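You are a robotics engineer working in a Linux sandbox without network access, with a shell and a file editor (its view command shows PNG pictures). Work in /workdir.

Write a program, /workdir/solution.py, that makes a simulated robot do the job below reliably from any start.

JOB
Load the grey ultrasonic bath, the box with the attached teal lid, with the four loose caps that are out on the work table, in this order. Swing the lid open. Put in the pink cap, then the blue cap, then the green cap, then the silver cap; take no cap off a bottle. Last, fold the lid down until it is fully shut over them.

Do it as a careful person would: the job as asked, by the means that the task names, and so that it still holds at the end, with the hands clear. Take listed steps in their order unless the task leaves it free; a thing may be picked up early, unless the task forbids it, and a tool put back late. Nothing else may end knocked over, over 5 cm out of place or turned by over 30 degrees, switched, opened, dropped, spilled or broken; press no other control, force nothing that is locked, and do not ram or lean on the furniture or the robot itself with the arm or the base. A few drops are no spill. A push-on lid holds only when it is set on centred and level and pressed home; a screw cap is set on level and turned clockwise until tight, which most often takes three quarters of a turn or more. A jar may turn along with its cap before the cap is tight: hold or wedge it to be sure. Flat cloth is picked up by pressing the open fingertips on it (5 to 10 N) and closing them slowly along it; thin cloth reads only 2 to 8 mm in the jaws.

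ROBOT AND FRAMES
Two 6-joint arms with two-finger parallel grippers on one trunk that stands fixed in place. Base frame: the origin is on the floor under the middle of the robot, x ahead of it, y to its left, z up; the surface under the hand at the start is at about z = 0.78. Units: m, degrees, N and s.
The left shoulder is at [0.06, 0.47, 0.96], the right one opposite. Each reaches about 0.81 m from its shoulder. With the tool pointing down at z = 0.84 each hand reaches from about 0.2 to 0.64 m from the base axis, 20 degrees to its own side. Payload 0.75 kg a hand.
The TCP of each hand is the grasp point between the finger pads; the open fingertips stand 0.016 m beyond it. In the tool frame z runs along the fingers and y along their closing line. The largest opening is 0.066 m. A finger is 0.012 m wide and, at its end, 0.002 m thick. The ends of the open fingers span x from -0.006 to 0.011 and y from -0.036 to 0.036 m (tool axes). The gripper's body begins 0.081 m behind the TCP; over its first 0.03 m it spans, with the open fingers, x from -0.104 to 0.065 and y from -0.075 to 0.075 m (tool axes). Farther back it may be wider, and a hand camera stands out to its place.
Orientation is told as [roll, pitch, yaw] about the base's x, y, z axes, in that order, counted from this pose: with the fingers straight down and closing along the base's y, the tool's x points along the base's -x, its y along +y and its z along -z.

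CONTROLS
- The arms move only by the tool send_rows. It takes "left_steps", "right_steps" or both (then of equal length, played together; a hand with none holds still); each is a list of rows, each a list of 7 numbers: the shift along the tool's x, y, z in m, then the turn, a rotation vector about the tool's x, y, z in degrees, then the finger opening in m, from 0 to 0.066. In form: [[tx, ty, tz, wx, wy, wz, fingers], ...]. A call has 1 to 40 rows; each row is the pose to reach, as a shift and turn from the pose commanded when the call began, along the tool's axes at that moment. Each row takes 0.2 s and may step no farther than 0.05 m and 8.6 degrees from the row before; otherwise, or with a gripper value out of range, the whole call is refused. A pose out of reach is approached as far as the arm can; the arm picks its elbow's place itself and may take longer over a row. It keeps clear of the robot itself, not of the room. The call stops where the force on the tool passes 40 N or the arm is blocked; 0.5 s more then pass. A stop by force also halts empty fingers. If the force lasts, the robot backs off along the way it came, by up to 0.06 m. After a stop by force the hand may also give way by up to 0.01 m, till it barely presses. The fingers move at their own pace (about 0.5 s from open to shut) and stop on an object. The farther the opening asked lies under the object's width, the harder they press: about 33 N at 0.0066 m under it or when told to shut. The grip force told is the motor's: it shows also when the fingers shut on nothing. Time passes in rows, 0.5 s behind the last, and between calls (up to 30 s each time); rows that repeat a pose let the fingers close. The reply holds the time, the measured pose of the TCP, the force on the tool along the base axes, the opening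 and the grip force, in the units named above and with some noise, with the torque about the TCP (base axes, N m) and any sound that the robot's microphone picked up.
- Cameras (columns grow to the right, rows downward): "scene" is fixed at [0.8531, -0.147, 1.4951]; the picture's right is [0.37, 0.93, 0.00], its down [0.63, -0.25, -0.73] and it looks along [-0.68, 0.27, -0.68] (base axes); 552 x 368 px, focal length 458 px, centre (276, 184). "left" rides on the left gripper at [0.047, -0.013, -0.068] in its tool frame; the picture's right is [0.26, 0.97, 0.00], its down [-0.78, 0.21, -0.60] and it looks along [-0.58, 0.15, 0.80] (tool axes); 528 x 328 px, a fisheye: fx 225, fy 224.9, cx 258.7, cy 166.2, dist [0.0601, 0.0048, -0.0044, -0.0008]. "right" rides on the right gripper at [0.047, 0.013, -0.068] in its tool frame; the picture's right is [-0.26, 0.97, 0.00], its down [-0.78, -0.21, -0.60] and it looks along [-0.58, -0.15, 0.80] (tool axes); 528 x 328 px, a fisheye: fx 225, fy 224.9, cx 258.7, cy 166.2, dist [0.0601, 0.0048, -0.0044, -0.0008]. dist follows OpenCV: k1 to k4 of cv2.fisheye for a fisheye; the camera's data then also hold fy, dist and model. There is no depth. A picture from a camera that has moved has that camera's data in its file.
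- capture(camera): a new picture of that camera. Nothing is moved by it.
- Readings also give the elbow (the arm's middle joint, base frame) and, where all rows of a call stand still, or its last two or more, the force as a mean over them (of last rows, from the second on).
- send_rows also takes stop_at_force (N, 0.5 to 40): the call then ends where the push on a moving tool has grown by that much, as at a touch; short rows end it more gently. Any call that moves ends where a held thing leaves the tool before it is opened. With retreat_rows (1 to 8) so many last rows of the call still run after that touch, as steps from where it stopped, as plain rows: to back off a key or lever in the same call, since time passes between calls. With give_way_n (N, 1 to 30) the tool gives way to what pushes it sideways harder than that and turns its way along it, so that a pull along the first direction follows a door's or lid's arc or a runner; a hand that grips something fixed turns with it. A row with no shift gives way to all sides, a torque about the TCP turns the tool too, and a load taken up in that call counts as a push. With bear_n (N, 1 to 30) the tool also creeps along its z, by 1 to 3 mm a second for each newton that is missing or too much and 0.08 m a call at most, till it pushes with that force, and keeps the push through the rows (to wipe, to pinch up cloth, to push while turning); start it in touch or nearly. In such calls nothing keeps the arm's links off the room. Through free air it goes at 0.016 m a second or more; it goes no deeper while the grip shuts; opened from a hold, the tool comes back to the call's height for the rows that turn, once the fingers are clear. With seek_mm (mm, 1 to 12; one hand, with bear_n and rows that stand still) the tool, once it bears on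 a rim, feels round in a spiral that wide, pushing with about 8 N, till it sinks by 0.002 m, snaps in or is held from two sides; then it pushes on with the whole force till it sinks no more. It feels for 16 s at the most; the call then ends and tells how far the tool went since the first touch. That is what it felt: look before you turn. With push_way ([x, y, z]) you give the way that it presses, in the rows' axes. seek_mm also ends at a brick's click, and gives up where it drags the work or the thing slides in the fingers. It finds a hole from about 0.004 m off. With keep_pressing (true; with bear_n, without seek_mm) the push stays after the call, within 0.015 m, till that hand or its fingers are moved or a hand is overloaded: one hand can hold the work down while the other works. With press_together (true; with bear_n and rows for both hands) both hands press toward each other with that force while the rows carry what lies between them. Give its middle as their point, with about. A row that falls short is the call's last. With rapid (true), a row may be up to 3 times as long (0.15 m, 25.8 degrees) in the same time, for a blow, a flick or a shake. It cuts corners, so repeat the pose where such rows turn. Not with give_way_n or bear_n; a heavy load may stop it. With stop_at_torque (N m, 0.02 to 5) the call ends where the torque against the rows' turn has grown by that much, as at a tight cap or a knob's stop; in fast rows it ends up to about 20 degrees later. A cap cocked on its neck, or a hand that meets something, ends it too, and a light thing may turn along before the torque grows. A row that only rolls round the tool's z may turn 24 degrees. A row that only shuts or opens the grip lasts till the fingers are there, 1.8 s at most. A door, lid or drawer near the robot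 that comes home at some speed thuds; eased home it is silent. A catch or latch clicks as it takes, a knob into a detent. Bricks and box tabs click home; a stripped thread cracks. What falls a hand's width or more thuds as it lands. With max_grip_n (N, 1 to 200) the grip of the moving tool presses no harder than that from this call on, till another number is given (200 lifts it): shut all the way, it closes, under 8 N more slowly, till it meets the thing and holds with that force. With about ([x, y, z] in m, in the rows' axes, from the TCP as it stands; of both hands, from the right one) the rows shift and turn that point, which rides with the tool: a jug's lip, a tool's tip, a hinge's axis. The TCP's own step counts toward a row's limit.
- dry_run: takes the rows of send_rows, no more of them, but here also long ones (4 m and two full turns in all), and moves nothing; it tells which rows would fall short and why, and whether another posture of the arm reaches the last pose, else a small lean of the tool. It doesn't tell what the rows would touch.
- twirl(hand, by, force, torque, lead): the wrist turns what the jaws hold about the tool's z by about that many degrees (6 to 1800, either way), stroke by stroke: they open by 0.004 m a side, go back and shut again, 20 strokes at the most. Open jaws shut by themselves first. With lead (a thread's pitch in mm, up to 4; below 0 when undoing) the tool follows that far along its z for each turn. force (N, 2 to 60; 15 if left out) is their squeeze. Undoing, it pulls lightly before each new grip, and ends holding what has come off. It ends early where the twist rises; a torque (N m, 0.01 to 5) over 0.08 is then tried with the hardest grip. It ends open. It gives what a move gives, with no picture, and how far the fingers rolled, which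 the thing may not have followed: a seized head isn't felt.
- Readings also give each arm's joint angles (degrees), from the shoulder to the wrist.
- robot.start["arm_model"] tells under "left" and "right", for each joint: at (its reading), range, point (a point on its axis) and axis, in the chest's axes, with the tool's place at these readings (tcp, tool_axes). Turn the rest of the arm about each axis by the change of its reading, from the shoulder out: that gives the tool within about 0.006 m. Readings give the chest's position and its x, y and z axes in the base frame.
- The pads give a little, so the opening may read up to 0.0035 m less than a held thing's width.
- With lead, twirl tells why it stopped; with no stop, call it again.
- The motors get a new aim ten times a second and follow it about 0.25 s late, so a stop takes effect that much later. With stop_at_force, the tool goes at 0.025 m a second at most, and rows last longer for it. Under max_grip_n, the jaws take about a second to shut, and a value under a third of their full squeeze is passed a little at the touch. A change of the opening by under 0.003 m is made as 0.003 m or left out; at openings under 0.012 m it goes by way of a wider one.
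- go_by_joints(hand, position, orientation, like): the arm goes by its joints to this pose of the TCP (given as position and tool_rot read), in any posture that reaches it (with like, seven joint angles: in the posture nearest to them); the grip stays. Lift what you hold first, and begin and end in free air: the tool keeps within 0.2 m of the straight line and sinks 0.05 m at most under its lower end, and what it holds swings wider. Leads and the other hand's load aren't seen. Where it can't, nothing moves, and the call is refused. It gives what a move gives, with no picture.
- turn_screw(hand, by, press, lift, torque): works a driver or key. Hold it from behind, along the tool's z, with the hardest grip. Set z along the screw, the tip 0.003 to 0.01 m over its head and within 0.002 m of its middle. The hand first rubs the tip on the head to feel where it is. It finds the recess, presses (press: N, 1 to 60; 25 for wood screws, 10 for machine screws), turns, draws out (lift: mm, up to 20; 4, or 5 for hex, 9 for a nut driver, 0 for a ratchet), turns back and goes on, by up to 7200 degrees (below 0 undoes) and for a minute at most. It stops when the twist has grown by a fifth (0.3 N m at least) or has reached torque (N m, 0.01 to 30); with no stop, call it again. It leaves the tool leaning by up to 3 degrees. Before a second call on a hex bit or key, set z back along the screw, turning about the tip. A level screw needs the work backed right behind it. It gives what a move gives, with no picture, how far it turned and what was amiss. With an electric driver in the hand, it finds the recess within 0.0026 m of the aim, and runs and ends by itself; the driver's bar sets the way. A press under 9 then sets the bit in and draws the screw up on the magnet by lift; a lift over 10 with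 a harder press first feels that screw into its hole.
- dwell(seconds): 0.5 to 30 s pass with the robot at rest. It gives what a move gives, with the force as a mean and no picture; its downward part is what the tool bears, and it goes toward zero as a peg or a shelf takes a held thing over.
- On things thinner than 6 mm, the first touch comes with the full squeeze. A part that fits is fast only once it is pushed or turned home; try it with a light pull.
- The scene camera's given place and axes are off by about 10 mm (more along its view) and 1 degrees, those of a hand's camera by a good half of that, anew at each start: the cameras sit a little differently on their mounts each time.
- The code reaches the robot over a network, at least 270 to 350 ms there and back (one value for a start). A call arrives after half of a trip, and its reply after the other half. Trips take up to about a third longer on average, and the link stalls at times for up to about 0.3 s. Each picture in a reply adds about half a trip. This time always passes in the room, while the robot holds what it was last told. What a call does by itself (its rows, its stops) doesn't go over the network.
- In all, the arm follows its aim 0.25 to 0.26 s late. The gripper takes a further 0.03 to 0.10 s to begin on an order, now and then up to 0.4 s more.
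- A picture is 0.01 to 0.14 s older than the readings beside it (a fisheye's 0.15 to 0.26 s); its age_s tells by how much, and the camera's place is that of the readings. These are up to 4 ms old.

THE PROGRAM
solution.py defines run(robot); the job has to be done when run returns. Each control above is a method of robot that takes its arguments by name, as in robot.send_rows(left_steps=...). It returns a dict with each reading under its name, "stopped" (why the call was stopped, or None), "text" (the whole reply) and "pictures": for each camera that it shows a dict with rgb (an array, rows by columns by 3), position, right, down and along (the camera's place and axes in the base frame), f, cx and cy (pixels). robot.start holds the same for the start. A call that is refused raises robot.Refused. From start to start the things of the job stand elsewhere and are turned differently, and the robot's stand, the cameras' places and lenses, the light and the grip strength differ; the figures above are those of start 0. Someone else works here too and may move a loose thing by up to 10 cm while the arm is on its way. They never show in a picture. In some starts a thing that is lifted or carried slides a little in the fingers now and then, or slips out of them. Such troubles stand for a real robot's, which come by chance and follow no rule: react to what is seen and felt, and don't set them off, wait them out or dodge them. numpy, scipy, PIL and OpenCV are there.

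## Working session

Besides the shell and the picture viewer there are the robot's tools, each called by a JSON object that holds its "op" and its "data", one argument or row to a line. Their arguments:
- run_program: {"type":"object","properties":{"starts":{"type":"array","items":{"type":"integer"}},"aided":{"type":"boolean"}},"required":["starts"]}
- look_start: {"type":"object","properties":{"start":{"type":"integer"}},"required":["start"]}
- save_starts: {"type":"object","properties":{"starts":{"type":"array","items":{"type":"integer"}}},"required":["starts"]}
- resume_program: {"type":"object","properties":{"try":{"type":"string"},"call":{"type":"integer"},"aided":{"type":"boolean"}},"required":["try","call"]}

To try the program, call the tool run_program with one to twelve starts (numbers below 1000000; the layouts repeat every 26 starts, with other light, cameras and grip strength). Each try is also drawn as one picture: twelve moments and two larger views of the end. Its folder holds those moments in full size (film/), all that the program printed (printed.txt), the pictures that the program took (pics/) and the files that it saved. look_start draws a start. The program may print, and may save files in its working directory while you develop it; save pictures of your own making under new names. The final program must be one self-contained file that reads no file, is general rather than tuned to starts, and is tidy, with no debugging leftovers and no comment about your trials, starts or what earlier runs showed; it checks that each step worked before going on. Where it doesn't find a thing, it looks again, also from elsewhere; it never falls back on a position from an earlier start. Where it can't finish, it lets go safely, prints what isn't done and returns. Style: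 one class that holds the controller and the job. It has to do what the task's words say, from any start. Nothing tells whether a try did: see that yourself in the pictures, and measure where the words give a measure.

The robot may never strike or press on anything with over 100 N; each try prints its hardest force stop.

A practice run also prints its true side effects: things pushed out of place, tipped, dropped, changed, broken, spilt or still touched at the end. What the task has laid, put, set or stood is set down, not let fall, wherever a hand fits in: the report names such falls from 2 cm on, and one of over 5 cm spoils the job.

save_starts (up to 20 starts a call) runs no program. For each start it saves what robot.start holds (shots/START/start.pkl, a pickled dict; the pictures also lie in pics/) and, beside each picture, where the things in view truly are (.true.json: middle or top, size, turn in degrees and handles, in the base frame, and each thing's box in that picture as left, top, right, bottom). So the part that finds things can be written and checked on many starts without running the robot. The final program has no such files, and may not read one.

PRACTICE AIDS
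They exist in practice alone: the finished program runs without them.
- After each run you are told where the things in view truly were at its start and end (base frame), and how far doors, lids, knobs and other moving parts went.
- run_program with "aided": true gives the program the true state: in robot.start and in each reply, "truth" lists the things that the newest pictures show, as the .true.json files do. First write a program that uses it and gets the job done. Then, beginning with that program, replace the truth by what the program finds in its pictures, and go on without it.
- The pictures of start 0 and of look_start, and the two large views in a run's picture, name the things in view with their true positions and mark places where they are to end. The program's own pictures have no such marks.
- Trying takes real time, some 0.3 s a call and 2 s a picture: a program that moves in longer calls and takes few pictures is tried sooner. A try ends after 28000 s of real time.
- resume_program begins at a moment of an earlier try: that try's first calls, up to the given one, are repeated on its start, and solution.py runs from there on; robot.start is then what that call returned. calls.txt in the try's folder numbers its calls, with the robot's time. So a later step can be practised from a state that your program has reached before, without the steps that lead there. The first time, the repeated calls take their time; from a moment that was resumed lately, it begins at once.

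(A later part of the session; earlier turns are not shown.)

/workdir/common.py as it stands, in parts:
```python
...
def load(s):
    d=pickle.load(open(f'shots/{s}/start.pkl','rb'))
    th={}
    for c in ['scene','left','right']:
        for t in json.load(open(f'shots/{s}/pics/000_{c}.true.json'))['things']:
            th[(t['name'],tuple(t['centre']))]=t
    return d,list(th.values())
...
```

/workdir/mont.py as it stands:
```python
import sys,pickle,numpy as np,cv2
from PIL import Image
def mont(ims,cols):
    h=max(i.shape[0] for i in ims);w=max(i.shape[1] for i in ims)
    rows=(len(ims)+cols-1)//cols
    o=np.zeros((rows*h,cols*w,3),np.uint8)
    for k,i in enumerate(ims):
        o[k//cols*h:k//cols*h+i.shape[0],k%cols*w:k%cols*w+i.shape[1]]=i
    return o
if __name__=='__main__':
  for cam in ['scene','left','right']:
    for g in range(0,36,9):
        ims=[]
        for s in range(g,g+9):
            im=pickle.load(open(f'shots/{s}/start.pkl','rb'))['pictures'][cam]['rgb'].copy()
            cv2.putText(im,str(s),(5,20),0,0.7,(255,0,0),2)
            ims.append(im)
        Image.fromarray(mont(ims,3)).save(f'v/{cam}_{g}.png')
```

View /workdir/v/a.png

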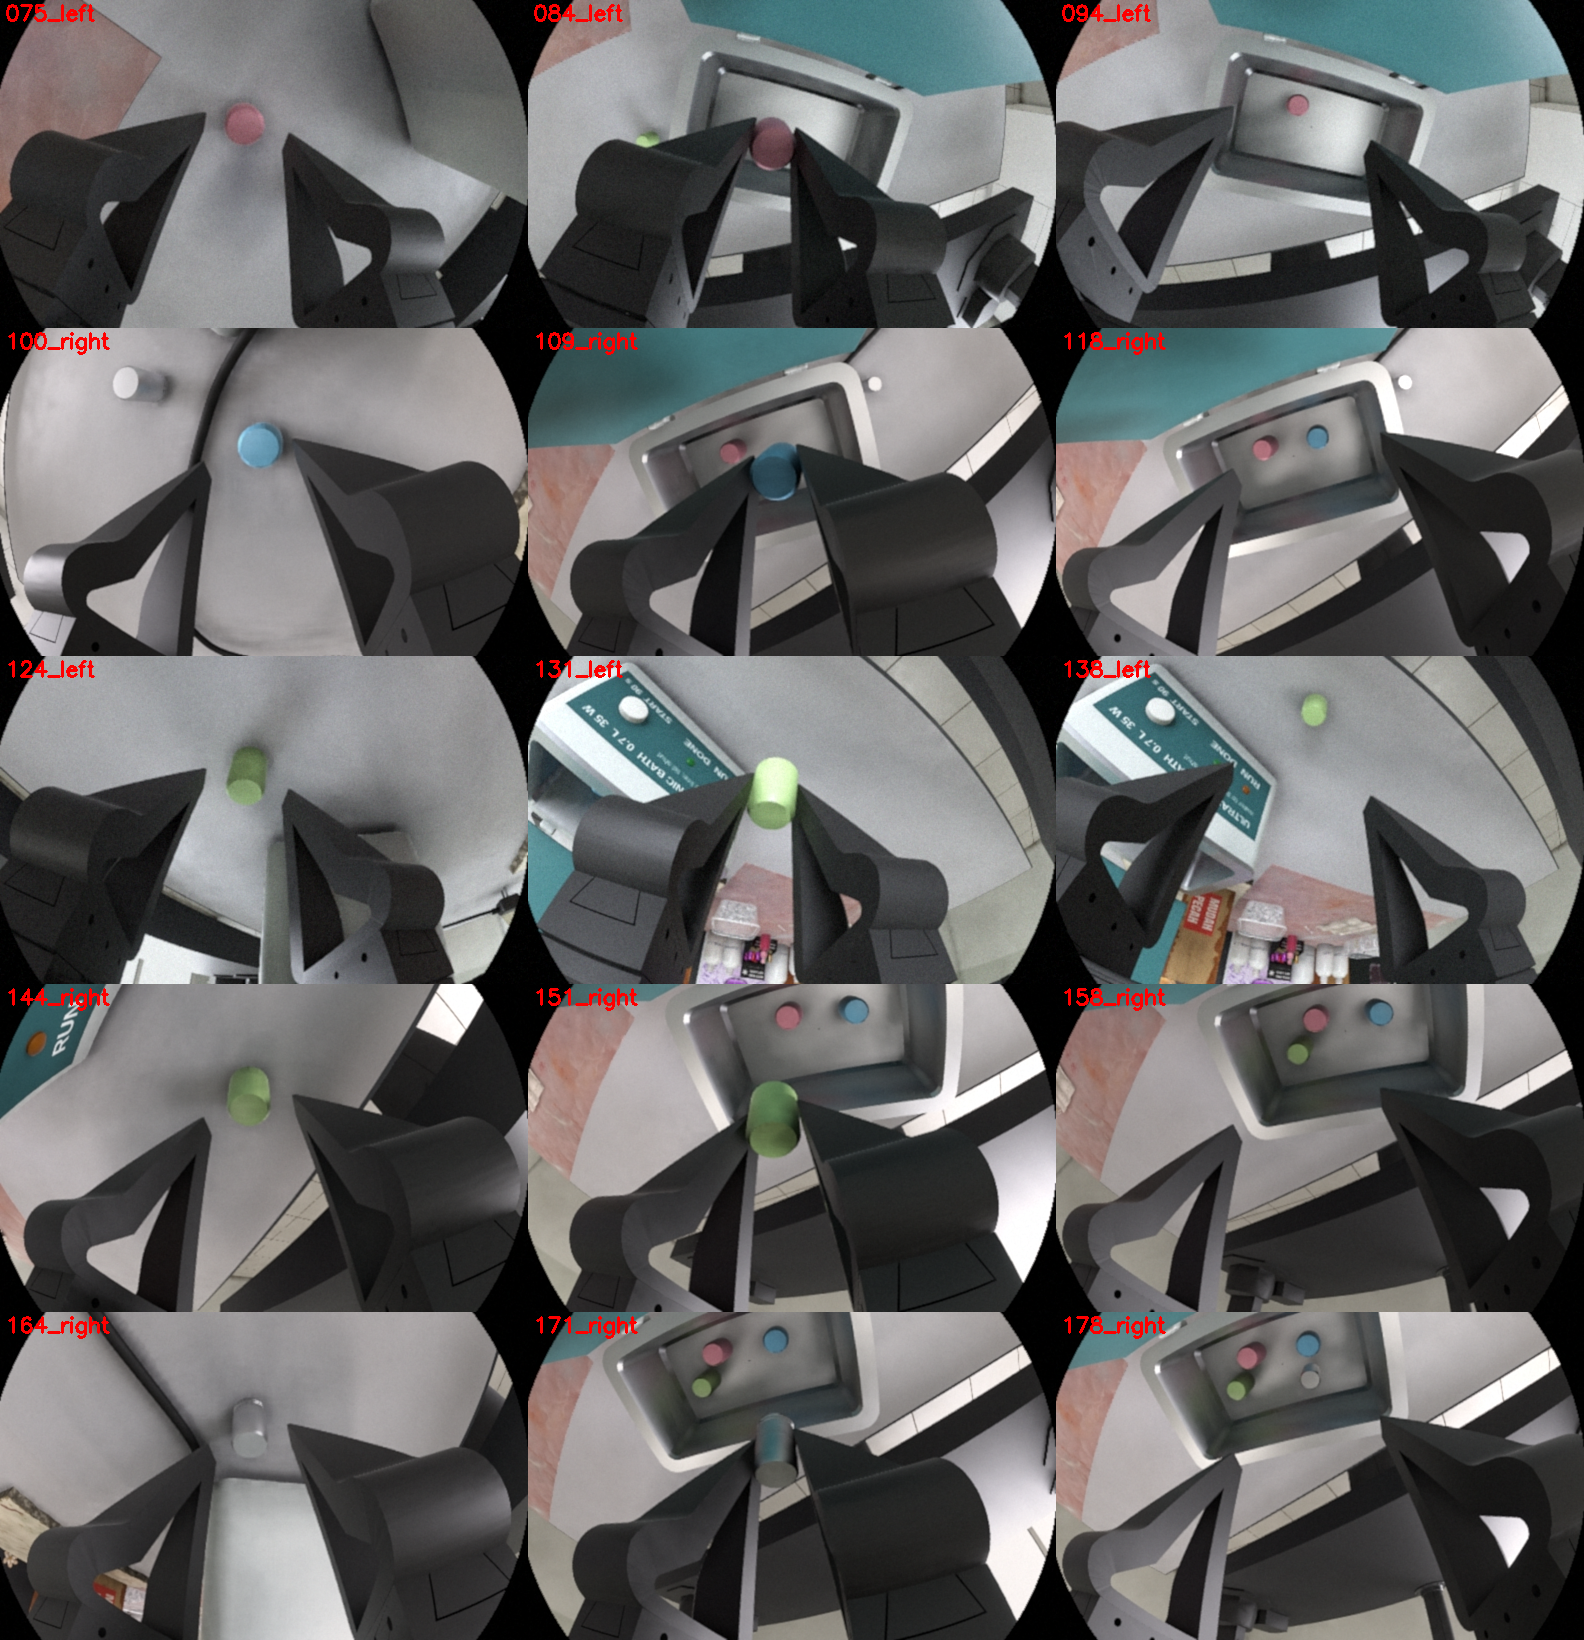

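```bash
cd /workdir && cat > solution.py <<'E'
def run(robot):
    print(robot.start["text"][:1500])
    print(robot.start.get("truth"))
E
python3 - <<'E'
import cv2,numpy as np
from mont import mont
ims=[]
for n,c in (("084_left",(245,140)),("109_right",(245,140)),("151_right",(245,130)),("158_right",(260,70)),("171_right",(200,70)),("178_right",(220,70))):
    im=cv2.imread(f'runs/025_start52019/pics/{n}.png');im=np.pad(im,((70,70),(70,70),(0,0)))[c[1]:c[1]+140,c[0]:c[0]+140]
    im=cv2.resize(im,None,fx=4,fy=4,interpolation=cv2.INTER_CUBIC);cv2.putText(im,n,(5,20),0,.7,(0,0,255),2);ims.append(im)
cv2.imwrite('v/a.png',mont(ims,3))
E
```

```text
(no output)
```

View /workdir/v/a.png

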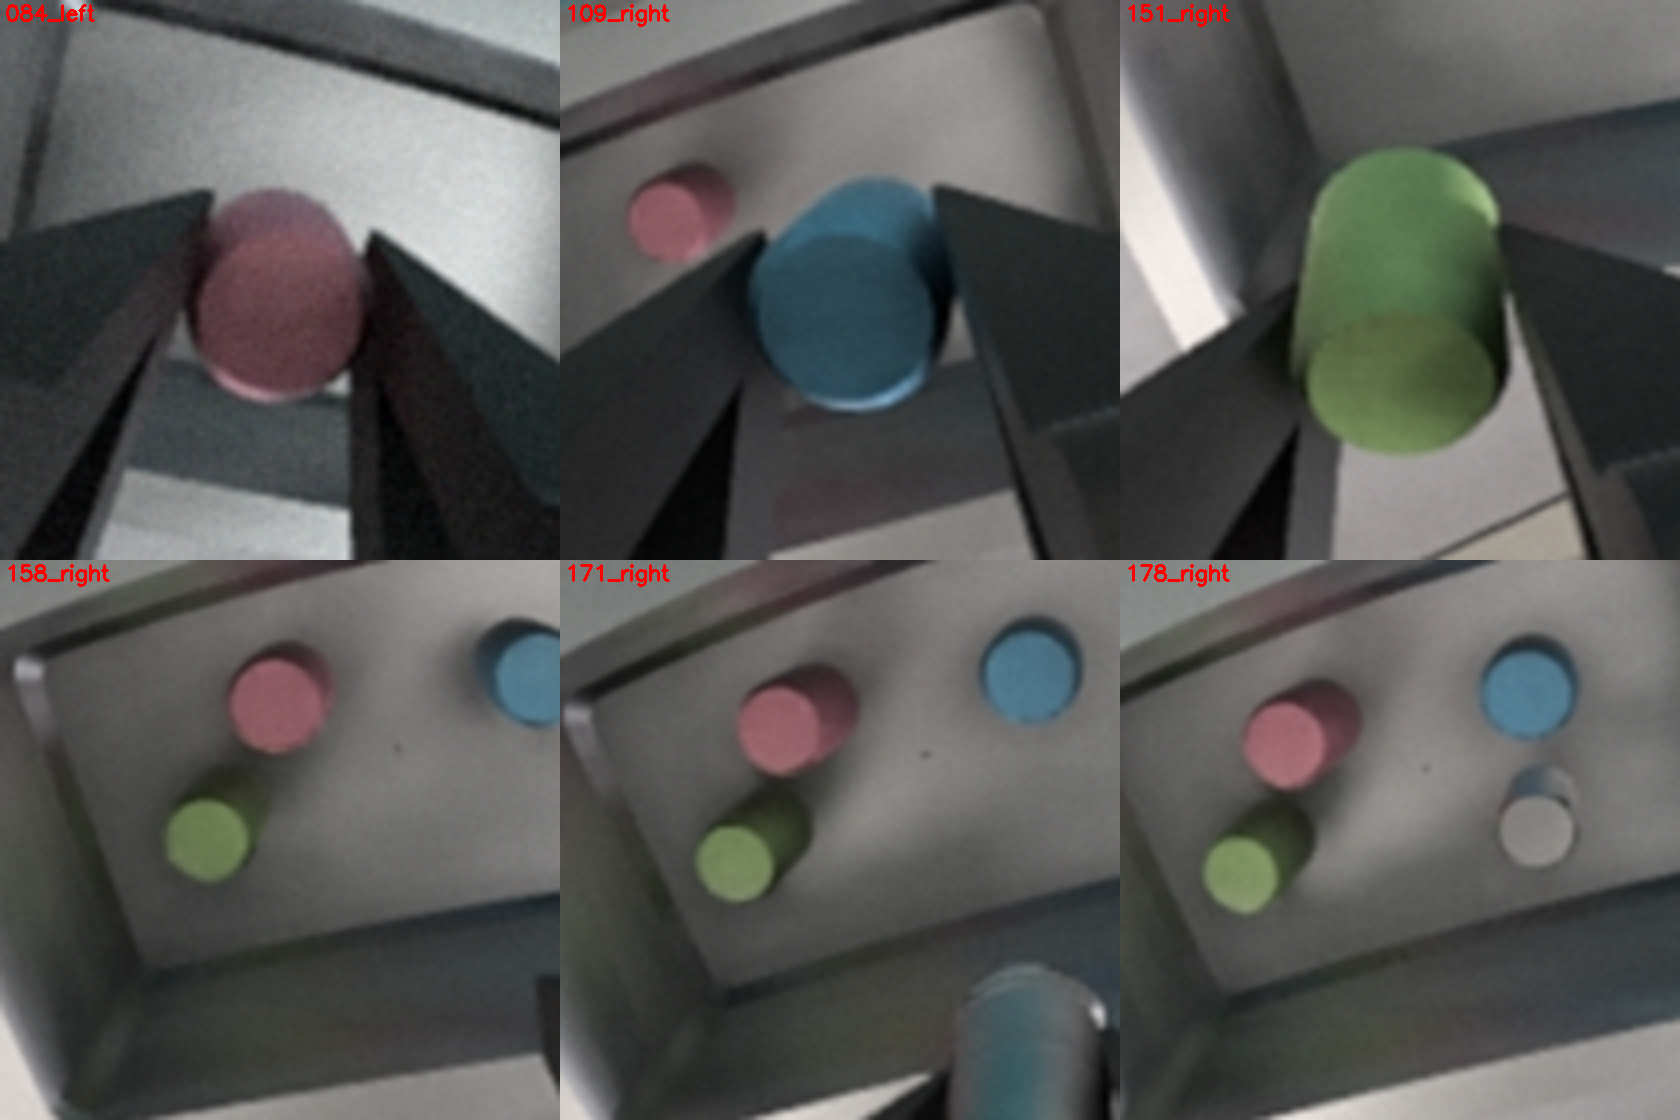

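{"op": "resume_program", "data": {
  "try": "025_start52019",
  "call": 92,
  "aided": true
}}

```text
start 52019: the program ran to its end; ended at 255 s after 0 calls; force stops 0; side effects: none; picture: runs/026_start52019/film.png
truly, at the start (base frame, m): bath lid middle [0.394, -0.059, 0.903], turned to -0.0 degrees (shut 0.0, open 100.0); spray cap middle [0.49, 0.1, 0.794], turned -90.0 degrees; spray cap middle [0.45, -0.2, 0.794], turned -90.0 degrees; spray cap middle [0.41, 0.1, 0.794], turned -90.0 degrees; roll-on cap middle [0.38, -0.2, 0.794], turned -90.0 degrees; bath start button middle [0.324, -0.076, 0.836], slid to -0.0 (shut 0.0, open 0.003); ultrasonic bath middle [0.399, -0.061, 0.842], turned -113.0 degrees; ultrasonic bath cord middle [0.479, -0.284, 0.793]
truly, at the end (base frame, m): bath lid middle [0.462, -0.09, 0.962], turned to 98.7 degrees (shut 0.0, open 100.0); spray cap middle [0.422, -0.05, 0.849], turned -47.0 degrees; bath top [0.397, -0.061, 0.835], turned -114.0 degrees; spray cap middle [0.397, -0.092, 0.849], turned 130.0 degrees; spray cap middle [0.41, 0.1, 0.794], turned -90.0 degrees; roll-on cap middle [0.38, -0.2, 0.794], turned -90.0 degrees; ultrasonic bath middle [0.4, -0.062, 0.842], turned -114.0 degrees; bath start button middle [0.325, -0.075, 0.836], slid to -0.0 (shut 0.0, open 0.003); ultrasonic bath cord middle [0.479, -0.285, 0.793]; ultrasonic bath plug middle [0.649, -0.3, 0.801], turned -89.0 degrees; taped carton middle [0.761, 0.02, 0.894], turned -90.0 degrees; chipped board middle [0.783, -0.054, 0.786], turned -90.0 degrees
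truly, parts that move: bath lid turns from 0 (shut) to 100 (open) degrees: -0 at the start, -0 to 98.7 on the way, 98.7 at the end; bath start button slides from 0 (shut) to 3 (open) mm: -0 at the start, -0 to -0 on the way, -0 at the end
taken
[{'name': 'bath lid', 'centre': [0.462, -0.09, 0.962], 'handles': [[0.489, -0.102, 0.976]], 'moves': 'turns', 'axis': [0.4, 0.92, 0.0], 'pivot': [0.452, -0.085, 0.901], 'now': 98.7, 'shut_open': [0.0, 100.0]}, {'name': 'spray cap', 'centre': [0.422, -0.05, 0.849], 'size': [0.021, 0.021, 0.027], 'yaw': -47.0, 'tilt': 0, 'foot_top_z': [0.835, 0.862]}, {'name': 'bath', 'top': [0.397, -0.061, 0.835], 'size': [0.138, 0.074], 'yaw': -114.0}, {'name': 'spray cap', 'centre': [0.397, -0.092, 0.849], 'size': [0.021, 0.021, 0.027], 'yaw': 130.0, 'tilt': 0, 'foot_top_z': [0.835, 0.862]}, {'name': 'spray cap', 'centre': [0.41, 0.1, 0.794], 'size': [0.021, 0.021, 0.027], 'yaw': -90.0, 'tilt': 0, 'foot_top_z': [0.78, 0.807]}, {'name': 'roll-on cap', 'centre': [0.38, -0.2, 0.794], 'size': [0.017, 0.017, 0.028], 'yaw': -90.0, 'tilt': 0, 'foot_top_z': [0.78, 0.808]}, {'name': 'ultrasonic bath', 'centre': [0.4, -0.062, 0.842], 'size': [0.178, 0.12, 0.124], 'yaw': -114.0, 'tilt': 0, 'foot_top_z': [0.78, 0.904]}, {'name': 'bath start button', 'centre': [0.325, -0.075, 0.836], 'handles': [[0.323, -0.074, 0.836]], 'moves': 'slides', 'axis': [0.92, -0.4, 0.0], 'now': -0.0, 'shut_open': [0.0, 0.003]}, {'name': 'ultrasonic bath cord', 'centre': [0.479, -0.285, 0.793], 'corners': [[0.619, -0.3, 0.811], [0.426, -0.139, 0.805], [0.417, -0.197, 0.783], [0.495, -0.366, 0.791]], 'top_z': 0.811}, {'name': 'ultrasonic bath plug', 'centre': [0.649, -0.3, 0.801], 'size': [0.036, 0.04, 0.043], 'yaw': -89.0, 'tilt': 3, 'foot_top_z': [0.779, 0.824]}, {'name': 'taped carton',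 'centre': [0.761, 0.02, 0.894], 'size': [0.109, 0.149, 0.204], 'yaw': -90.0, 'tilt': 0, 'foot_top_z': [0.792, 0.996]}, {'name': 'chipped board', 'centre': [0.783, -0.054, 0.786], 'size': [0.296, 0.299, 0.012], 'yaw': -90.0, 'tilt': 0, 'foot_top_z': [0.78, 0.792]}]
```

{"op": "resume_program", "data": {
  "try": "025_start52019",
  "call": 110,
  "aided": true
}}

```text
start 52019: the program ran to its end; ended at 311 s after 0 calls; force stops 0; side effects: none; picture: runs/027_start52019/film.png
truly, at the start (base frame, m): bath lid middle [0.394, -0.059, 0.903], turned to -0.0 degrees (shut 0.0, open 100.0); spray cap middle [0.49, 0.1, 0.794], turned -90.0 degrees; spray cap middle [0.45, -0.2, 0.794], turned -90.0 degrees; spray cap middle [0.41, 0.1, 0.794], turned -90.0 degrees; roll-on cap middle [0.38, -0.2, 0.794], turned -90.0 degrees; bath start button middle [0.324, -0.076, 0.836], slid to -0.0 (shut 0.0, open 0.003); ultrasonic bath middle [0.399, -0.061, 0.842], turned -113.0 degrees; ultrasonic bath cord middle [0.479, -0.284, 0.793]
truly, at the end (base frame, m): bath lid middle [0.462, -0.09, 0.962], turned to 98.7 degrees (shut 0.0, open 100.0); spray cap middle [0.422, -0.05, 0.849], turned -47.0 degrees; bath top [0.397, -0.061, 0.835], turned -114.0 degrees; spray cap middle [0.397, -0.092, 0.849], turned 130.0 degrees; spray cap middle [0.29, 0.029, 0.794], turned 66.0 degrees; roll-on cap middle [0.38, -0.2, 0.794], turned -90.0 degrees; bath start button middle [0.325, -0.075, 0.836], slid to -0.0 (shut 0.0, open 0.003); ultrasonic bath middle [0.4, -0.062, 0.842], turned -114.0 degrees; ultrasonic bath cord middle [0.479, -0.285, 0.793]
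truly, parts that move: bath lid turns from 0 (shut) to 100 (open) degrees: -0 at the start, -0 to 98.7 on the way, 98.7 at the end; bath start button slides from 0 (shut) to 3 (open) mm: -0 at the start, -0 to -0 on the way, -0 at the end
taken
[{'name': 'bath lid', 'centre': [0.462, -0.09, 0.962], 'handles': [[0.489, -0.102, 0.976]], 'moves': 'turns', 'axis': [0.4, 0.92, 0.0], 'pivot': [0.452, -0.085, 0.901], 'now': 98.7, 'shut_open': [0.0, 100.0]}, {'name': 'spray cap', 'centre': [0.422, -0.05, 0.849], 'size': [0.021, 0.021, 0.027], 'yaw': -47.0, 'tilt': 0, 'foot_top_z': [0.835, 0.862]}, {'name': 'bath', 'top': [0.397, -0.061, 0.835], 'size': [0.138, 0.074], 'yaw': -114.0}, {'name': 'spray cap', 'centre': [0.397, -0.092, 0.849], 'size': [0.021, 0.021, 0.027], 'yaw': 130.0, 'tilt': 0, 'foot_top_z': [0.835, 0.862]}, {'name': 'spray cap', 'centre': [0.29, 0.029, 0.794], 'size': [0.021, 0.021, 0.027], 'yaw': 66.0, 'tilt': 0, 'foot_top_z': [0.78, 0.807]}, {'name': 'roll-on cap', 'centre': [0.38, -0.2, 0.794], 'size': [0.017, 0.017, 0.028], 'yaw': -90.0, 'tilt': 0, 'foot_top_z': [0.78, 0.808]}, {'name': 'bath start button', 'centre': [0.325, -0.075, 0.836], 'handles': [[0.323, -0.074, 0.836]], 'moves': 'slides', 'axis': [0.92, -0.4, 0.0], 'now': -0.0, 'shut_open': [0.0, 0.003]}, {'name': 'ultrasonic bath', 'centre': [0.4, -0.062, 0.842], 'size': [0.178, 0.12, 0.124], 'yaw': -114.0, 'tilt': 0, 'foot_top_z': [0.78, 0.904]}, {'name': 'ultrasonic bath cord', 'centre': [0.479, -0.285, 0.793], 'corners': [[0.619, -0.3, 0.811], [0.426, -0.139, 0.805], [0.417, -0.197, 0.783], [0.495, -0.366, 0.791]], 'top_z': 0.811}]
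```

{"op": "resume_program", "data": {
  "try": "025_start52019",
  "call": 128,
  "aided": true
}}

```text
start 52019: the program ran to its end; ended at 357 s after 0 calls; force stops 0; side effects: none; picture: runs/028_start52019/film.png
truly, at the start (base frame, m): bath lid middle [0.394, -0.059, 0.903], turned to -0.0 degrees (shut 0.0, open 100.0); spray cap middle [0.49, 0.1, 0.794], turned -90.0 degrees; spray cap middle [0.45, -0.2, 0.794], turned -90.0 degrees; spray cap middle [0.41, 0.1, 0.794], turned -90.0 degrees; roll-on cap middle [0.38, -0.2, 0.794], turned -90.0 degrees; bath start button middle [0.324, -0.076, 0.836], slid to -0.0 (shut 0.0, open 0.003); ultrasonic bath middle [0.399, -0.061, 0.842], turned -113.0 degrees; ultrasonic bath cord middle [0.479, -0.284, 0.793]
truly, at the end (base frame, m): bath lid middle [0.462, -0.09, 0.962], turned to 98.7 degrees (shut 0.0, open 100.0); spray cap middle [0.422, -0.05, 0.849], turned -47.0 degrees; bath top [0.397, -0.061, 0.835], turned -114.0 degrees; spray cap middle [0.397, -0.092, 0.849], turned 130.0 degrees; spray cap middle [0.404, -0.026, 0.849], turned 89.0 degrees; roll-on cap middle [0.38, -0.2, 0.794], turned -90.0 degrees; ultrasonic bath middle [0.4, -0.062, 0.842], turned -114.0 degrees; bath start button middle [0.325, -0.075, 0.836], slid to -0.0 (shut 0.0, open 0.003); ultrasonic bath cord middle [0.479, -0.285, 0.793]; taped carton middle [0.761, 0.02, 0.894], turned -90.0 degrees; chipped board middle [0.783, -0.054, 0.786], turned -90.0 degrees
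truly, parts that move: bath lid turns from 0 (shut) to 100 (open) degrees: -0 at the start, -0 to 98.7 on the way, 98.7 at the end; bath start button slides from 0 (shut) to 3 (open) mm: -0 at the start, -0 to -0 on the way, -0 at the end
taken
[{'name': 'bath lid', 'centre': [0.462, -0.09, 0.962], 'handles': [[0.489, -0.102, 0.976]], 'moves': 'turns', 'axis': [0.4, 0.92, 0.0], 'pivot': [0.452, -0.085, 0.901], 'now': 98.7, 'shut_open': [0.0, 100.0]}, {'name': 'spray cap', 'centre': [0.422, -0.05, 0.849], 'size': [0.021, 0.021, 0.027], 'yaw': -47.0, 'tilt': 0, 'foot_top_z': [0.835, 0.862]}, {'name': 'bath', 'top': [0.397, -0.061, 0.835], 'size': [0.138, 0.074], 'yaw': -114.0}, {'name': 'spray cap', 'centre': [0.397, -0.092, 0.849], 'size': [0.021, 0.021, 0.027], 'yaw': 130.0, 'tilt': 0, 'foot_top_z': [0.835, 0.862]}, {'name': 'spray cap', 'centre': [0.404, -0.026, 0.849], 'size': [0.021, 0.021, 0.027], 'yaw': 89.0, 'tilt': 0, 'foot_top_z': [0.835, 0.862]}, {'name': 'roll-on cap', 'centre': [0.38, -0.2, 0.794], 'size': [0.017, 0.017, 0.028], 'yaw': -90.0, 'tilt': 0, 'foot_top_z': [0.78, 0.808]}, {'name': 'ultrasonic bath', 'centre': [0.4, -0.062, 0.842], 'size': [0.178, 0.12, 0.124], 'yaw': -114.0, 'tilt': 0, 'foot_top_z': [0.78, 0.904]}, {'name': 'bath start button', 'centre': [0.325, -0.075, 0.836], 'handles': [[0.323, -0.074, 0.836]], 'moves': 'slides', 'axis': [0.92, -0.4, 0.0], 'now': -0.0, 'shut_open': [0.0, 0.003]}, {'name': 'ultrasonic bath cord', 'centre': [0.479, -0.285, 0.793], 'corners': [[0.619, -0.3, 0.811], [0.426, -0.139, 0.805], [0.417, -0.197, 0.783], [0.495, -0.366, 0.791]], 'top_z': 0.811}, {'name': 'taped carton', 'centre': [0.761, 0.02, 0.894], 'size': [0.109, 0.149, 0.204], 'yaw': -90.0, 'tilt': 0, 'foot_top_z': [0.792, 0.996]}, {'name': 'chipped board',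 'centre': [0.783, -0.054, 0.786], 'size': [0.296, 0.299, 0.012], 'yaw': -90.0, 'tilt': 0, 'foot_top_z': [0.78, 0.792]}]
```

{"op": "resume_program", "data": {
  "try": "025_start52019",
  "call": 146,
  "aided": true
}}

```text
start 52019: the program ran to its end; ended at 408 s after 0 calls; force stops 0; side effects: none; picture: runs/029_start52019/film.png
truly, at the start (base frame, m): bath lid middle [0.394, -0.059, 0.903], turned to -0.0 degrees (shut 0.0, open 100.0); spray cap middle [0.49, 0.1, 0.794], turned -90.0 degrees; spray cap middle [0.45, -0.2, 0.794], turned -90.0 degrees; spray cap middle [0.41, 0.1, 0.794], turned -90.0 degrees; roll-on cap middle [0.38, -0.2, 0.794], turned -90.0 degrees; bath start button middle [0.324, -0.076, 0.836], slid to -0.0 (shut 0.0, open 0.003); ultrasonic bath middle [0.399, -0.061, 0.842], turned -113.0 degrees; ultrasonic bath cord middle [0.479, -0.284, 0.793]
truly, at the end (base frame, m): bath lid middle [0.462, -0.09, 0.962], turned to 98.7 degrees (shut 0.0, open 100.0); spray cap middle [0.422, -0.05, 0.849], turned -47.0 degrees; bath top [0.397, -0.061, 0.835], turned -114.0 degrees; spray cap middle [0.397, -0.092, 0.849], turned 130.0 degrees; spray cap middle [0.404, -0.026, 0.849], turned 89.0 degrees; roll-on cap middle [0.377, -0.077, 0.849], turned -43.0 degrees; bath start button middle [0.325, -0.075, 0.836], slid to -0.0 (shut 0.0, open 0.003); ultrasonic bath middle [0.4, -0.062, 0.842], turned -114.0 degrees; ultrasonic bath cord middle [0.479, -0.285, 0.793]; taped carton middle [0.761, 0.02, 0.894], turned -90.0 degrees
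truly, parts that move: bath lid turns from 0 (shut) to 100 (open) degrees: -0 at the start, -0 to 98.7 on the way, 98.7 at the end; bath start button slides from 0 (shut) to 3 (open) mm: -0 at the start, -0 to -0 on the way, -0 at the end
taken
[{'name': 'bath lid', 'centre': [0.462, -0.09, 0.962], 'handles': [[0.489, -0.102, 0.976]], 'moves': 'turns', 'axis': [0.4, 0.92, 0.0], 'pivot': [0.452, -0.085, 0.901], 'now': 98.7, 'shut_open': [0.0, 100.0]}, {'name': 'spray cap', 'centre': [0.422, -0.05, 0.849], 'size': [0.021, 0.021, 0.027], 'yaw': -47.0, 'tilt': 0, 'foot_top_z': [0.835, 0.862]}, {'name': 'bath', 'top': [0.397, -0.061, 0.835], 'size': [0.138, 0.074], 'yaw': -114.0}, {'name': 'spray cap', 'centre': [0.397, -0.092, 0.849], 'size': [0.021, 0.021, 0.027], 'yaw': 130.0, 'tilt': 0, 'foot_top_z': [0.835, 0.862]}, {'name': 'spray cap', 'centre': [0.404, -0.026, 0.849], 'size': [0.021, 0.021, 0.027], 'yaw': 89.0, 'tilt': 0, 'foot_top_z': [0.835, 0.862]}, {'name': 'roll-on cap', 'centre': [0.377, -0.077, 0.849], 'size': [0.017, 0.017, 0.028], 'yaw': -43.0, 'tilt': 0, 'foot_top_z': [0.835, 0.863]}, {'name': 'bath start button', 'centre': [0.325, -0.075, 0.836], 'handles': [[0.323, -0.074, 0.836]], 'moves': 'slides', 'axis': [0.92, -0.4, 0.0], 'now': -0.0, 'shut_open': [0.0, 0.003]}, {'name': 'ultrasonic bath', 'centre': [0.4, -0.062, 0.842], 'size': [0.178, 0.12, 0.124], 'yaw': -114.0, 'tilt': 0, 'foot_top_z': [0.78, 0.904]}, {'name': 'ultrasonic bath cord', 'centre': [0.479, -0.285, 0.793], 'corners': [[0.619, -0.3, 0.811], [0.426, -0.139, 0.805], [0.417, -0.197, 0.783], [0.495, -0.366, 0.791]], 'top_z': 0.811}, {'name': 'taped carton', 'centre': [0.761, 0.02, 0.894], 'size': [0.109, 0.149, 0.204], 'yaw': -90.0, 'tilt': 0, 'foot_top_z': [0.792, 0.996]}]
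```

{"op": "resume_program", "data": {
  "try": "025_start52019",
  "call": 166,
  "aided": true
}}

```text
start 52019: the program ran to its end; ended at 464 s after 0 calls; force stops 0; side effects: none; picture: runs/030_start52019/film.png
truly, at the start (base frame, m): bath lid middle [0.394, -0.059, 0.903], turned to -0.0 degrees (shut 0.0, open 100.0); spray cap middle [0.49, 0.1, 0.794], turned -90.0 degrees; spray cap middle [0.45, -0.2, 0.794], turned -90.0 degrees; spray cap middle [0.41, 0.1, 0.794], turned -90.0 degrees; roll-on cap middle [0.38, -0.2, 0.794], turned -90.0 degrees; bath start button middle [0.324, -0.076, 0.836], slid to -0.0 (shut 0.0, open 0.003); ultrasonic bath middle [0.399, -0.061, 0.842], turned -113.0 degrees; ultrasonic bath cord middle [0.479, -0.284, 0.793]
truly, at the end (base frame, m): bath lid middle [0.396, -0.06, 0.903], turned to -0.0 degrees (shut 0.0, open 100.0); spray cap middle [0.422, -0.05, 0.849], turned -47.0 degrees; spray cap middle [0.397, -0.092, 0.849], turned 130.0 degrees; ultrasonic bath cord middle [0.479, -0.285, 0.793]; bath start button middle [0.325, -0.075, 0.836], slid to -0.0 (shut 0.0, open 0.003)
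truly, parts that move: bath lid turns from 0 (shut) to 100 (open) degrees: -0 at the start, -0 to 98.7 on the way, -0 at the end; bath start button slides from 0 (shut) to 3 (open) mm: -0 at the start, -0 to -0 on the way, -0 at the end
t: 463.7
left_position: [0.2773, 0.4196, 1.1037]
left_tool_rot: [-0.3, -0.4, -0.2]
left_contact_force: [-0.3, -0.8, 0.4]
left_wrist_torque: [0.02, -0.01, 0.01]
left_finger_gap: 0.0655
left_gripper_force: 0.0
left_joint angles: [12.9, -25.4, 0.0, 106.4, 0.2, 98.6, 12.7]
left_elbow: [-0.0129, 0.487, 1.2569]
right_position: [0.2801, -0.4214, 1.0989]
right_tool_rot: [-0.2, 0.3, 0.2]
right_contact_force: [11.3, 3.7, 6.8]
right_wrist_torque: [0.16, -0.35, 0.04]
right_finger_gap: 0.066
right_gripper_force: 0.1
right_joint angles: [12.5, -24.6, 0.0, 106.7, -0.1, 98.2, 12.3]
right_elbow: [-0.0091, -0.4849, 1.2579]
right joints allow a turn about the tool's z of: [160.0, -180.0]
chest position: [0.0, -0.0002, 0.9601]
chest axes: [[1.0, 0.0, 0.0], [0.0, 1.0, 0.0], [0.0, 0.0, 1.0]]
[{'name': 'bath lid', 'centre': [0.396, -0.06, 0.903], 'handles': [[0.379, -0.053, 0.93]], 'moves': 'turns', 'axis': [0.4, 0.92, 0.0], 'pivot': [0.452, -0.085, 0.901], 'now': -0.0, 'shut_open': [0.0, 100.0]}, {'name': 'spray cap', 'centre': [0.422, -0.05, 0.849], 'size': [0.021, 0.021, 0.027], 'yaw': -47.0, 'tilt': 0, 'foot_top_z': [0.835, 0.862]}, {'name': 'bath', 'top': [0.397, -0.061, 0.835], 'size': [0.138, 0.074], 'yaw': -114.0}, {'name': 'spray cap', 'centre': [0.397, -0.092, 0.849], 'size': [0.021, 0.021, 0.027], 'yaw': 130.0, 'tilt': 0, 'foot_top_z': [0.835, 0.862]}, {'name': 'spray cap', 'centre': [0.404, -0.026, 0.849], 'size': [0.021, 0.021, 0.027], 'yaw': 89.0, 'tilt': 0, 'foot_top_z': [0.835, 0.862]}, {'name': 'roll-on cap', 'centre': [0.377, -0.077, 0.849],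 'size': [0.017, 0.017, 0.028], 'yaw': -43.0, 'tilt': 0, 'foot_top_z': [0.835, 0.863]}, {'name': 'ultrasonic bath cord', 'centre': [0.479, -0.285, 0.793], 'corners': [[0.619, -0.3, 0.811], [0.426, -0.139, 0.805], [0.417, -0.197, 0.783], [0.495, -0.366, 0.791]], 'top_z': 0.811}, {'name': 'bath start button', 'centre': [0.325, -0.075, 0.836], 'handles': [[0.323, -0.074, 0.836]], 'moves': 'slides', 'axis': [0.92, -0.4, 0.0], 'now': -0.0, 'shut_open': [0.0, 0.003]}]
```

```bash
cd /workdir && ls runs/030_start52019 runs/030_start52019/pics | head -30; diff runs/030_start52019/calls.txt runs/025_start52019/calls.txt | head; cat runs/025_start52019/pics/151_right.json; echo;  cat runs/025_start52019/pics/158_right.json; grep -l "dropped\|let fall" -r runs/*/printed.txt | head
```

```text
runs/030_start52019:
calls.txt
film
film.png
printed.txt
solution.py
146,166c146,166
< 146 407.4 s capture
< 147 413.9 s send_rows
< 148 420.4 s send_rows
< 149 421.9 s send_rows
< 150 422.2 s capture
< 151 422.9 s capture
< 152 426.3 s send_rows
< 153 428.4 s send_rows
< 154 430.1 s send_rows
{"position": [0.4343, -0.0771, 1.0294], "right": [-0.6313, -0.7717, -0.0776], "down": [-0.6025, 0.425, 0.6756], "along": [-0.4883, 0.4733, -0.7332], "f": 225.0, "cx": 258.7, "cy": 166.2, "fy": 224.9, "dist": [0.0601, 0.0048, -0.0044, -0.0008], "model": "fisheye", "age_s": 0.184}
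{"position": [0.434, -0.0793, 1.0353], "right": [-0.6339, -0.7691, -0.0821], "down": [-0.6075, 0.4293, 0.6683], "along": [-0.4787, 0.4735, -0.7394], "f": 225.0, "cx": 258.7, "cy": 166.2, "fy": 224.9, "dist": [0.0601, 0.0048, -0.0044, -0.0008], "model": "fisheye", "age_s": 0.183}ls: cannot access 'runs/030_start52019/pics': No such file or directory
```

{"op": "resume_program", "data": {
  "try": "025_start52019",
  "call": 128,
  "aided": false
}}

```text
start 52019: the program ran to its end; ended at 357 s after 0 calls; force stops 0; side effects: none; picture: runs/031_start52019/film.png
truly, at the start (base frame, m): bath lid middle [0.394, -0.059, 0.903], turned to -0.0 degrees (shut 0.0, open 100.0); spray cap middle [0.49, 0.1, 0.794], turned -90.0 degrees; spray cap middle [0.45, -0.2, 0.794], turned -90.0 degrees; spray cap middle [0.41, 0.1, 0.794], turned -90.0 degrees; roll-on cap middle [0.38, -0.2, 0.794], turned -90.0 degrees; bath start button middle [0.324, -0.076, 0.836], slid to -0.0 (shut 0.0, open 0.003); ultrasonic bath middle [0.399, -0.061, 0.842], turned -113.0 degrees; ultrasonic bath cord middle [0.479, -0.284, 0.793]
truly, at the end (base frame, m): bath lid middle [0.462, -0.09, 0.962], turned to 98.7 degrees (shut 0.0, open 100.0); spray cap middle [0.422, -0.05, 0.849], turned -47.0 degrees; bath top [0.397, -0.061, 0.835], turned -114.0 degrees; spray cap middle [0.397, -0.092, 0.849], turned 130.0 degrees; spray cap middle [0.404, -0.026, 0.849], turned 89.0 degrees; roll-on cap middle [0.38, -0.2, 0.794], turned -90.0 degrees; ultrasonic bath middle [0.4, -0.062, 0.842], turned -114.0 degrees; bath start button middle [0.325, -0.075, 0.836], slid to -0.0 (shut 0.0, open 0.003); ultrasonic bath cord middle [0.479, -0.285,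 0.793]; taped carton middle [0.761, 0.02, 0.894], turned -90.0 degrees; chipped board middle [0.783, -0.054, 0.786], turned -90.0 degrees
truly, parts that move: bath lid turns from 0 (shut) to 100 (open) degrees: -0 at the start, -0 to 98.7 on the way, 98.7 at the end; bath start button slides from 0 (shut) to 3 (open) mm: -0 at the start, -0 to -0 on the way, -0 at the end
taken
None
```

```bash
cd /workdir && cat devwrap.py | head -120; python3 - <<'E'
import glob,pickle,collections
c=collections.Counter()
for f in sorted(glob.glob('runs/*/replies.pkl')):
    try: R=pickle.load(open(f,'rb'))
    except Exception as e: continue
    for i,r in enumerate(R):
        d=[x for x in (r if isinstance(r,(tuple,list)) else [r]) if isinstance(x,dict) and 'stopped' in x]
        for x in d:
            if x['stopped']:
                c[x['stopped'][:60]]+=1
                if 'force' not in x['stopped']: print(f,i,x['stopped'],x.get('left_finger_gap'),x.get('right_finger_gap'))
print(c)
E
```

```text
import sys,os,time,pickle,traceback
sys.path.insert(0,'/workdir')
import numpy as np,cv2
import types
_src=open('/workdir/core.py').read()
for _a,_b in (("        if met < least or change","        self.note = (part, round(float(met), 2), round(float(change @ prior @ change), 1))\n"),
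              ("        if score < (0.5 if name","        self.score = score\n")):
    assert _src.count(_a)==1
    _src=_src.replace(_a,_b+_a)
core=types.ModuleType('core');sys.modules['core']=core;exec(compile(_src,'core.py','exec'),core.__dict__)
from core import *
np.set_printoptions(precision=3,suppress=True,linewidth=220)
def fmt(a):
    if isinstance(a,SimpleNamespace):
        if hasattr(a,'take'): return f'[{fmt(a.take)} {fmt(a.put)} total {a.cost:.1f}]'
        if hasattr(a,'cost'): return f"<{a.hand} {getattr(a,'hold','')} c={a.cost:.1f} {a.choice.round(3).tolist()}>"
        if hasattr(a,'camera'): return a.camera
        return str(vars(a))
    if isinstance(a,np.ndarray): return str(a.round(3).tolist()) if a.size<=6 else f'arr{a.shape}'
    if isinstance(a,(list,tuple)): return '['+', '.join(fmt(x) for x in a)+']'
    if callable(a): return 'fn'
    if isinstance(a,float): return f'{a:.4f}'
    if isinstance(a,dict): return str(list(a))
    return str(a)
class Proxy:
    def __init__(s,robot,dev): s._r=robot;s._d=dev;s.Refused=robot.Refused;s.start=robot.start;s.n=0;s.real={}
    def __getattr__(s,name):
        f=getattr(s._r,name)
        def g(**k):
            s.n+=1
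            t=time.time();r=s._d.meddle(name,f,k) or f(**k);s.real[name]=s.real.get(name,0)+time.time()-t
            if 't' in r: s._d.last=r
            if r.get('truth'): s._d.truth=r['truth']
            if r.get('stopped'): s._d.log(f'!! STOPPED {name}: {r["stopped"]}');print('stopped',s.n,r['stopped'][:90])
            txt=r.get('text','')
            for line in txt.split('\n'):
                if any(w in line.lower() for w in('sound','heard','short','reach','thud','click','left the','slid')): s._d.log('   ## '+line[:300]);r.get('stopped') or print(s.n,line[:100])
            s._d.replies.append((s.n,name,k,{a:b for a,b in r.items() if a!='pictures'}))
            return r
        return g
class Dev(BathLoader):
    def __init__(s,robot):
        s.depth=0;s.f=open('trace.txt','w');s.t0=time.time();s.views=[];s.replies=[];s.truth=None;s.last=robot.start;s.notes=[]
        os.makedirs('ov',exist_ok=True)
        super().__init__(Proxy(robot,s))
    faults=()
    def fault(s,*key):
        for f in s.faults:
            if tuple(f[:len(key)])==key:
                s.faults.remove(f);s.log(f'?? FAULT {f}');return f
    def meddle(s,name,f,k):
        """Practice only: let go of a load on purpose, to exercise the recovery."""
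        if name!='send_rows' or 'max_grip_n' in k: return
        key=next(iter(k));rows=k[key];hand=key[:-6]
        what=s.held[1] if s.held else 'lid' if s.gap[hand]==0 else None
        s.count=s.count+1 if what and what==getattr(s,'what',None) else 0;s.what=what
        F=s.fault('drop',what,s.count)
        if not F: return
        f(**{key:rows[:max(1,int(len(rows)*F[3]))]})
        f(**{key:[[0]*6+[0.034]]*2});r=dict(f(**{key:[[0]*6+[0.0 if s.held else 0.034]]*2}))
        r['stopped']='(practice) the load left the tool';return r
    def log(s,t):
        s.f.write(f"{s.robot.n:4d} {s.last.get('t',0):6.1f} "+'  '*s.depth+t+'\n');s.f.flush()
    def capture(s,camera):
        v=super().capture(camera);s.view=v
        s.views.append(dict(n=s.robot.n,camera=camera,lens=v.lens,reading={k:x for k,x in s.reading.items() if k not in('pictures','text')},state=s.state.copy(),cov=s.covariance.copy(),caps={k:dict(vars(c)) for k,c in s.caps.items()},white=dict(s.white),truth=s.truth,held=s.held))
        return v
    def fuse(s,view,part,*a):
        s.note=None;r=super().fuse(view,part,*a);s.notes.append(f"{'+' if r else '-'}{s.note}");return r
    def see_cap(s,view,name):
        s.score=0;r=super().see_cap(view,name);s.notes.append(f"{name}:{s.score:.2f}");return r
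    def look(s,camera,sought=()):
        s.notes=[];r=super().look(camera,sought);v=s.view
        im=cv2.resize(v.lens['rgb'],None,fx=2,fy=2,interpolation=cv2.INTER_CUBIC)
        for part,col in [('lid',(255,0,0))]+[(n,(255,255,0) if n in r else (255,0,255)) for n,c in s.caps.items() if c.known]:
            pts,_=s.outline(v,part,s.state)
            for p in s.part_pixels(v,part,s.state,pts):
                if np.isfinite(p).all() and np.abs(p).max()<5000: cv2.circle(im,tuple(int(x) for x in (p*2+0.5).round()),1,col,-1)
        cv2.putText(im,f'{len(s.views)-1} {camera} #{s.robot.n}',(8,30),0,1,(255,0,0),2)
        cv2.imwrite(f'ov/{len(s.views)-1:03d}.jpg',im[...,::-1],[cv2.IMWRITE_JPEG_QUALITY,88])
        s.views[-1]['after']=s.state.copy();s.views[-1]['caps_after']={k:dict(vars(c)) for k,c in s.caps.items()}
        caps=' '.join(f"{n[0]}{'L' if c.lying else ''}{'T' if c.floor>TABLE else ''}({s.state[CAP[n]][0]:.3f},{s.state[CAP[n]][1]:.3f})" for n,c in s.caps.items() if c.known)
        s.log(f"look[{len(s.views)-1}] {camera} {sorted(r)} bath({s.state[0]:.4f},{s.state[1]:.4f},{s.state[2]/DEG:.1f}) lid {s.state[3]/DEG:.1f} {caps} | "+' '.join(s.notes).replace("'",'').replace(', ',','))
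        return r
    def reach(s,hand,path,tolerance=0.0015):
        n=s.robot.n;r=super().reach(hand,path,tolerance)
        d=forward(hand,s.true_joints(hand))[0]-forward(hand,path[-1])[0]
        s.log(f"reach {hand} -> {r} calls {s.robot.n-n} miss {(d*1000).round(1)}");return r
def wrap(name):
    f=getattr(BathLoader,name)
    def g(s,*a,**k):
        s.log(f"{name}({', '.join(fmt(x) for x in a)})");s.depth+=1;t=time.process_time()
        try: r=f(s,*a,**k)
        finally: s.depth-=1
        if r is not None: s.log(f"  = {fmt(r)}")
        return r
    setattr(Dev,name,g)
def quiet(name):
    f=getattr(BathLoader,name)
    def g(s,*a,**k):
        t=time.process_time();r=f(s,*a,**k)
        s.log(f"{name}({', '.join(fmt(x) for x in a)}) = {fmt(r)} [{time.process_time()-t:.1f}s]");return r
    setattr(Dev,name,g)
for n in 'calibrate measure_lid take_lid leave_lid carry_lid swing_lid set_lid find_cap confirm_cap check_load pick_cap put_cap cap_lost deliver load_cap give_up'.split(): wrap(n)
for n in 'plan_leg plan_pick plan_put plan_transfer grip cap_stays bath_stays'.split(): quiet(n)
_pt,_ps,_pp=Dev.plan_transfer,BathLoader.plan_swing,Dev.plan_put
def plan_transfer(s,name,may):
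    F=s.fault('cap',name)
    if F: s.state[CAP[name]][:2]+=F[2:4]
    F=s.fault('bath',name)
    if F:
        b=s.state[BATH].copy();s.state[BATH]+=F[2:5];s.move_load(b)
    return _pt(s,name,may)
def plan_swing(s,end):
    F=s.fault('bath','open' if end>1 else 'shut')
    if F:
        b=s.state[BATH].copy();s.state[BATH]+=F[2:5];s.move_load(b)
    return _ps(s,end)
Dev.plan_transfer=plan_transfer;Dev.plan_swing=plan_swing
def run(robot):
runs/017_start26/replies.pkl 125 (practice) the load left the tool 0.0659 0.0
runs/017_start26/replies.pkl 142 stopped in row 3 (right hand): the held thing left the tool; the commanded pose is now the measured one 0.0659 0.0
runs/017_start27/replies.pkl 85 (practice) the load left the tool 0.0657 0.0
runs/017_start29/replies.pkl 138 (practice) the load left the tool 0.0 0.066
runs/017_start29/replies.pkl 217 (practice) the load left the tool 0.066 0.0
runs/017_start30/replies.pkl 75 (practice) the load left the tool 0.066 0.0
runs/017_start30/replies.pkl 117 (practice) the load left the tool 0.0 0.066
runs/017_start31/replies.pkl 71 (practice) the load left the tool 0.0 0.0657
runs/017_start31/replies.pkl 154 (practice) the load left the tool 0.0 0.0661
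runs/017_start32/replies.pkl 64 (practice) the load left the tool 0.0 0.066
runs/017_start33/replies.pkl 77 (practice) the load left the tool 0.0659 0.0
runs/017_start33/replies.pkl 136 (practice) the load left the tool 0.0 0.0659
runs/017_start35/replies.pkl 41 (practice) the load left the tool 0.0338 0.066
runs/017_start48/replies.pkl 61 (practice) the load left the tool 0.0 0.066
runs/017_start48/replies.pkl 132 (practice) the load left the tool 0.0658 0.0
runs/018_start36/replies.pkl 159 (practice) the load left the tool 0.0659 0.0
runs/018_start37/replies.pkl 61 (practice) the load left the tool 0.0 0.0655
runs/018_start37/replies.pkl 139 (practice) the load left the tool 0.0 0.066
runs/018_start38/replies.pkl 42 (practice) the load left the tool 0.0338 0.0658
runs/018_start38/replies.pkl 170 (practice) the load left the tool 0.0658 0.0
runs/018_start40/replies.pkl 115 (practice) the load left the tool 0.0 0.0657
runs/018_start41/replies.pkl 76 (practice) the load left the tool 0.0659 0.0
runs/018_start43/replies.pkl 139 (practice) the load left the tool 0.066 0.0
Counter({'(practice) the load left the tool': 22, 'stopped in row 3 (right hand): the force on the tool passed ': 7, 'stopped in row 3 (left hand): the force on the tool passed i': 4, 'stopped in row 5 (right hand): the force on the tool passed ': 2, 'stopped in row 7 (right hand): the force on the tool passed ': 2, 'stopped in row 4 (right hand): the force on the tool passed ': 2, 'stopped in row 6 (right hand): the force on the tool passed ': 1, 'stopped in row 37 (left hand): the force on the tool passed ': 1, 'stopped in row 7 (left hand): the force on the tool passed i': 1, 'stopped in row 13 (left hand): the force on the tool passed ': 1, 'stopped in row 3 (right hand): the held thing left the tool;':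 1, 'stopped in row 10 (right hand): the force on the tool passed': 1, 'stopped in row 25 (right hand): the force on the tool passed': 1, 'stopped in row 32 (left hand): the force on the tool passed ': 1, 'stopped in row 11 (left hand): the force on the tool passed ': 1, 'stopped in row 20 (left hand): the force on the tool passed ': 1, 'stopped in row 1 (right hand): the force on the tool passed ': 1})
```

```bash
cd /workdir && cat > solution.py <<'E'
import cv2
def run(robot):
    for k,p in robot.start["pictures"].items():
        cv2.imwrite(f"first_{k}.png",p["rgb"][...,::-1]);print(k,p["position"],p["along"])
    r=robot.dwell(seconds=0.5)
    print(r["text"][:1500])
    print([t for t in r.get("truth",[]) if 'cap' in t['name']])
E
```

```text
(no output)
```

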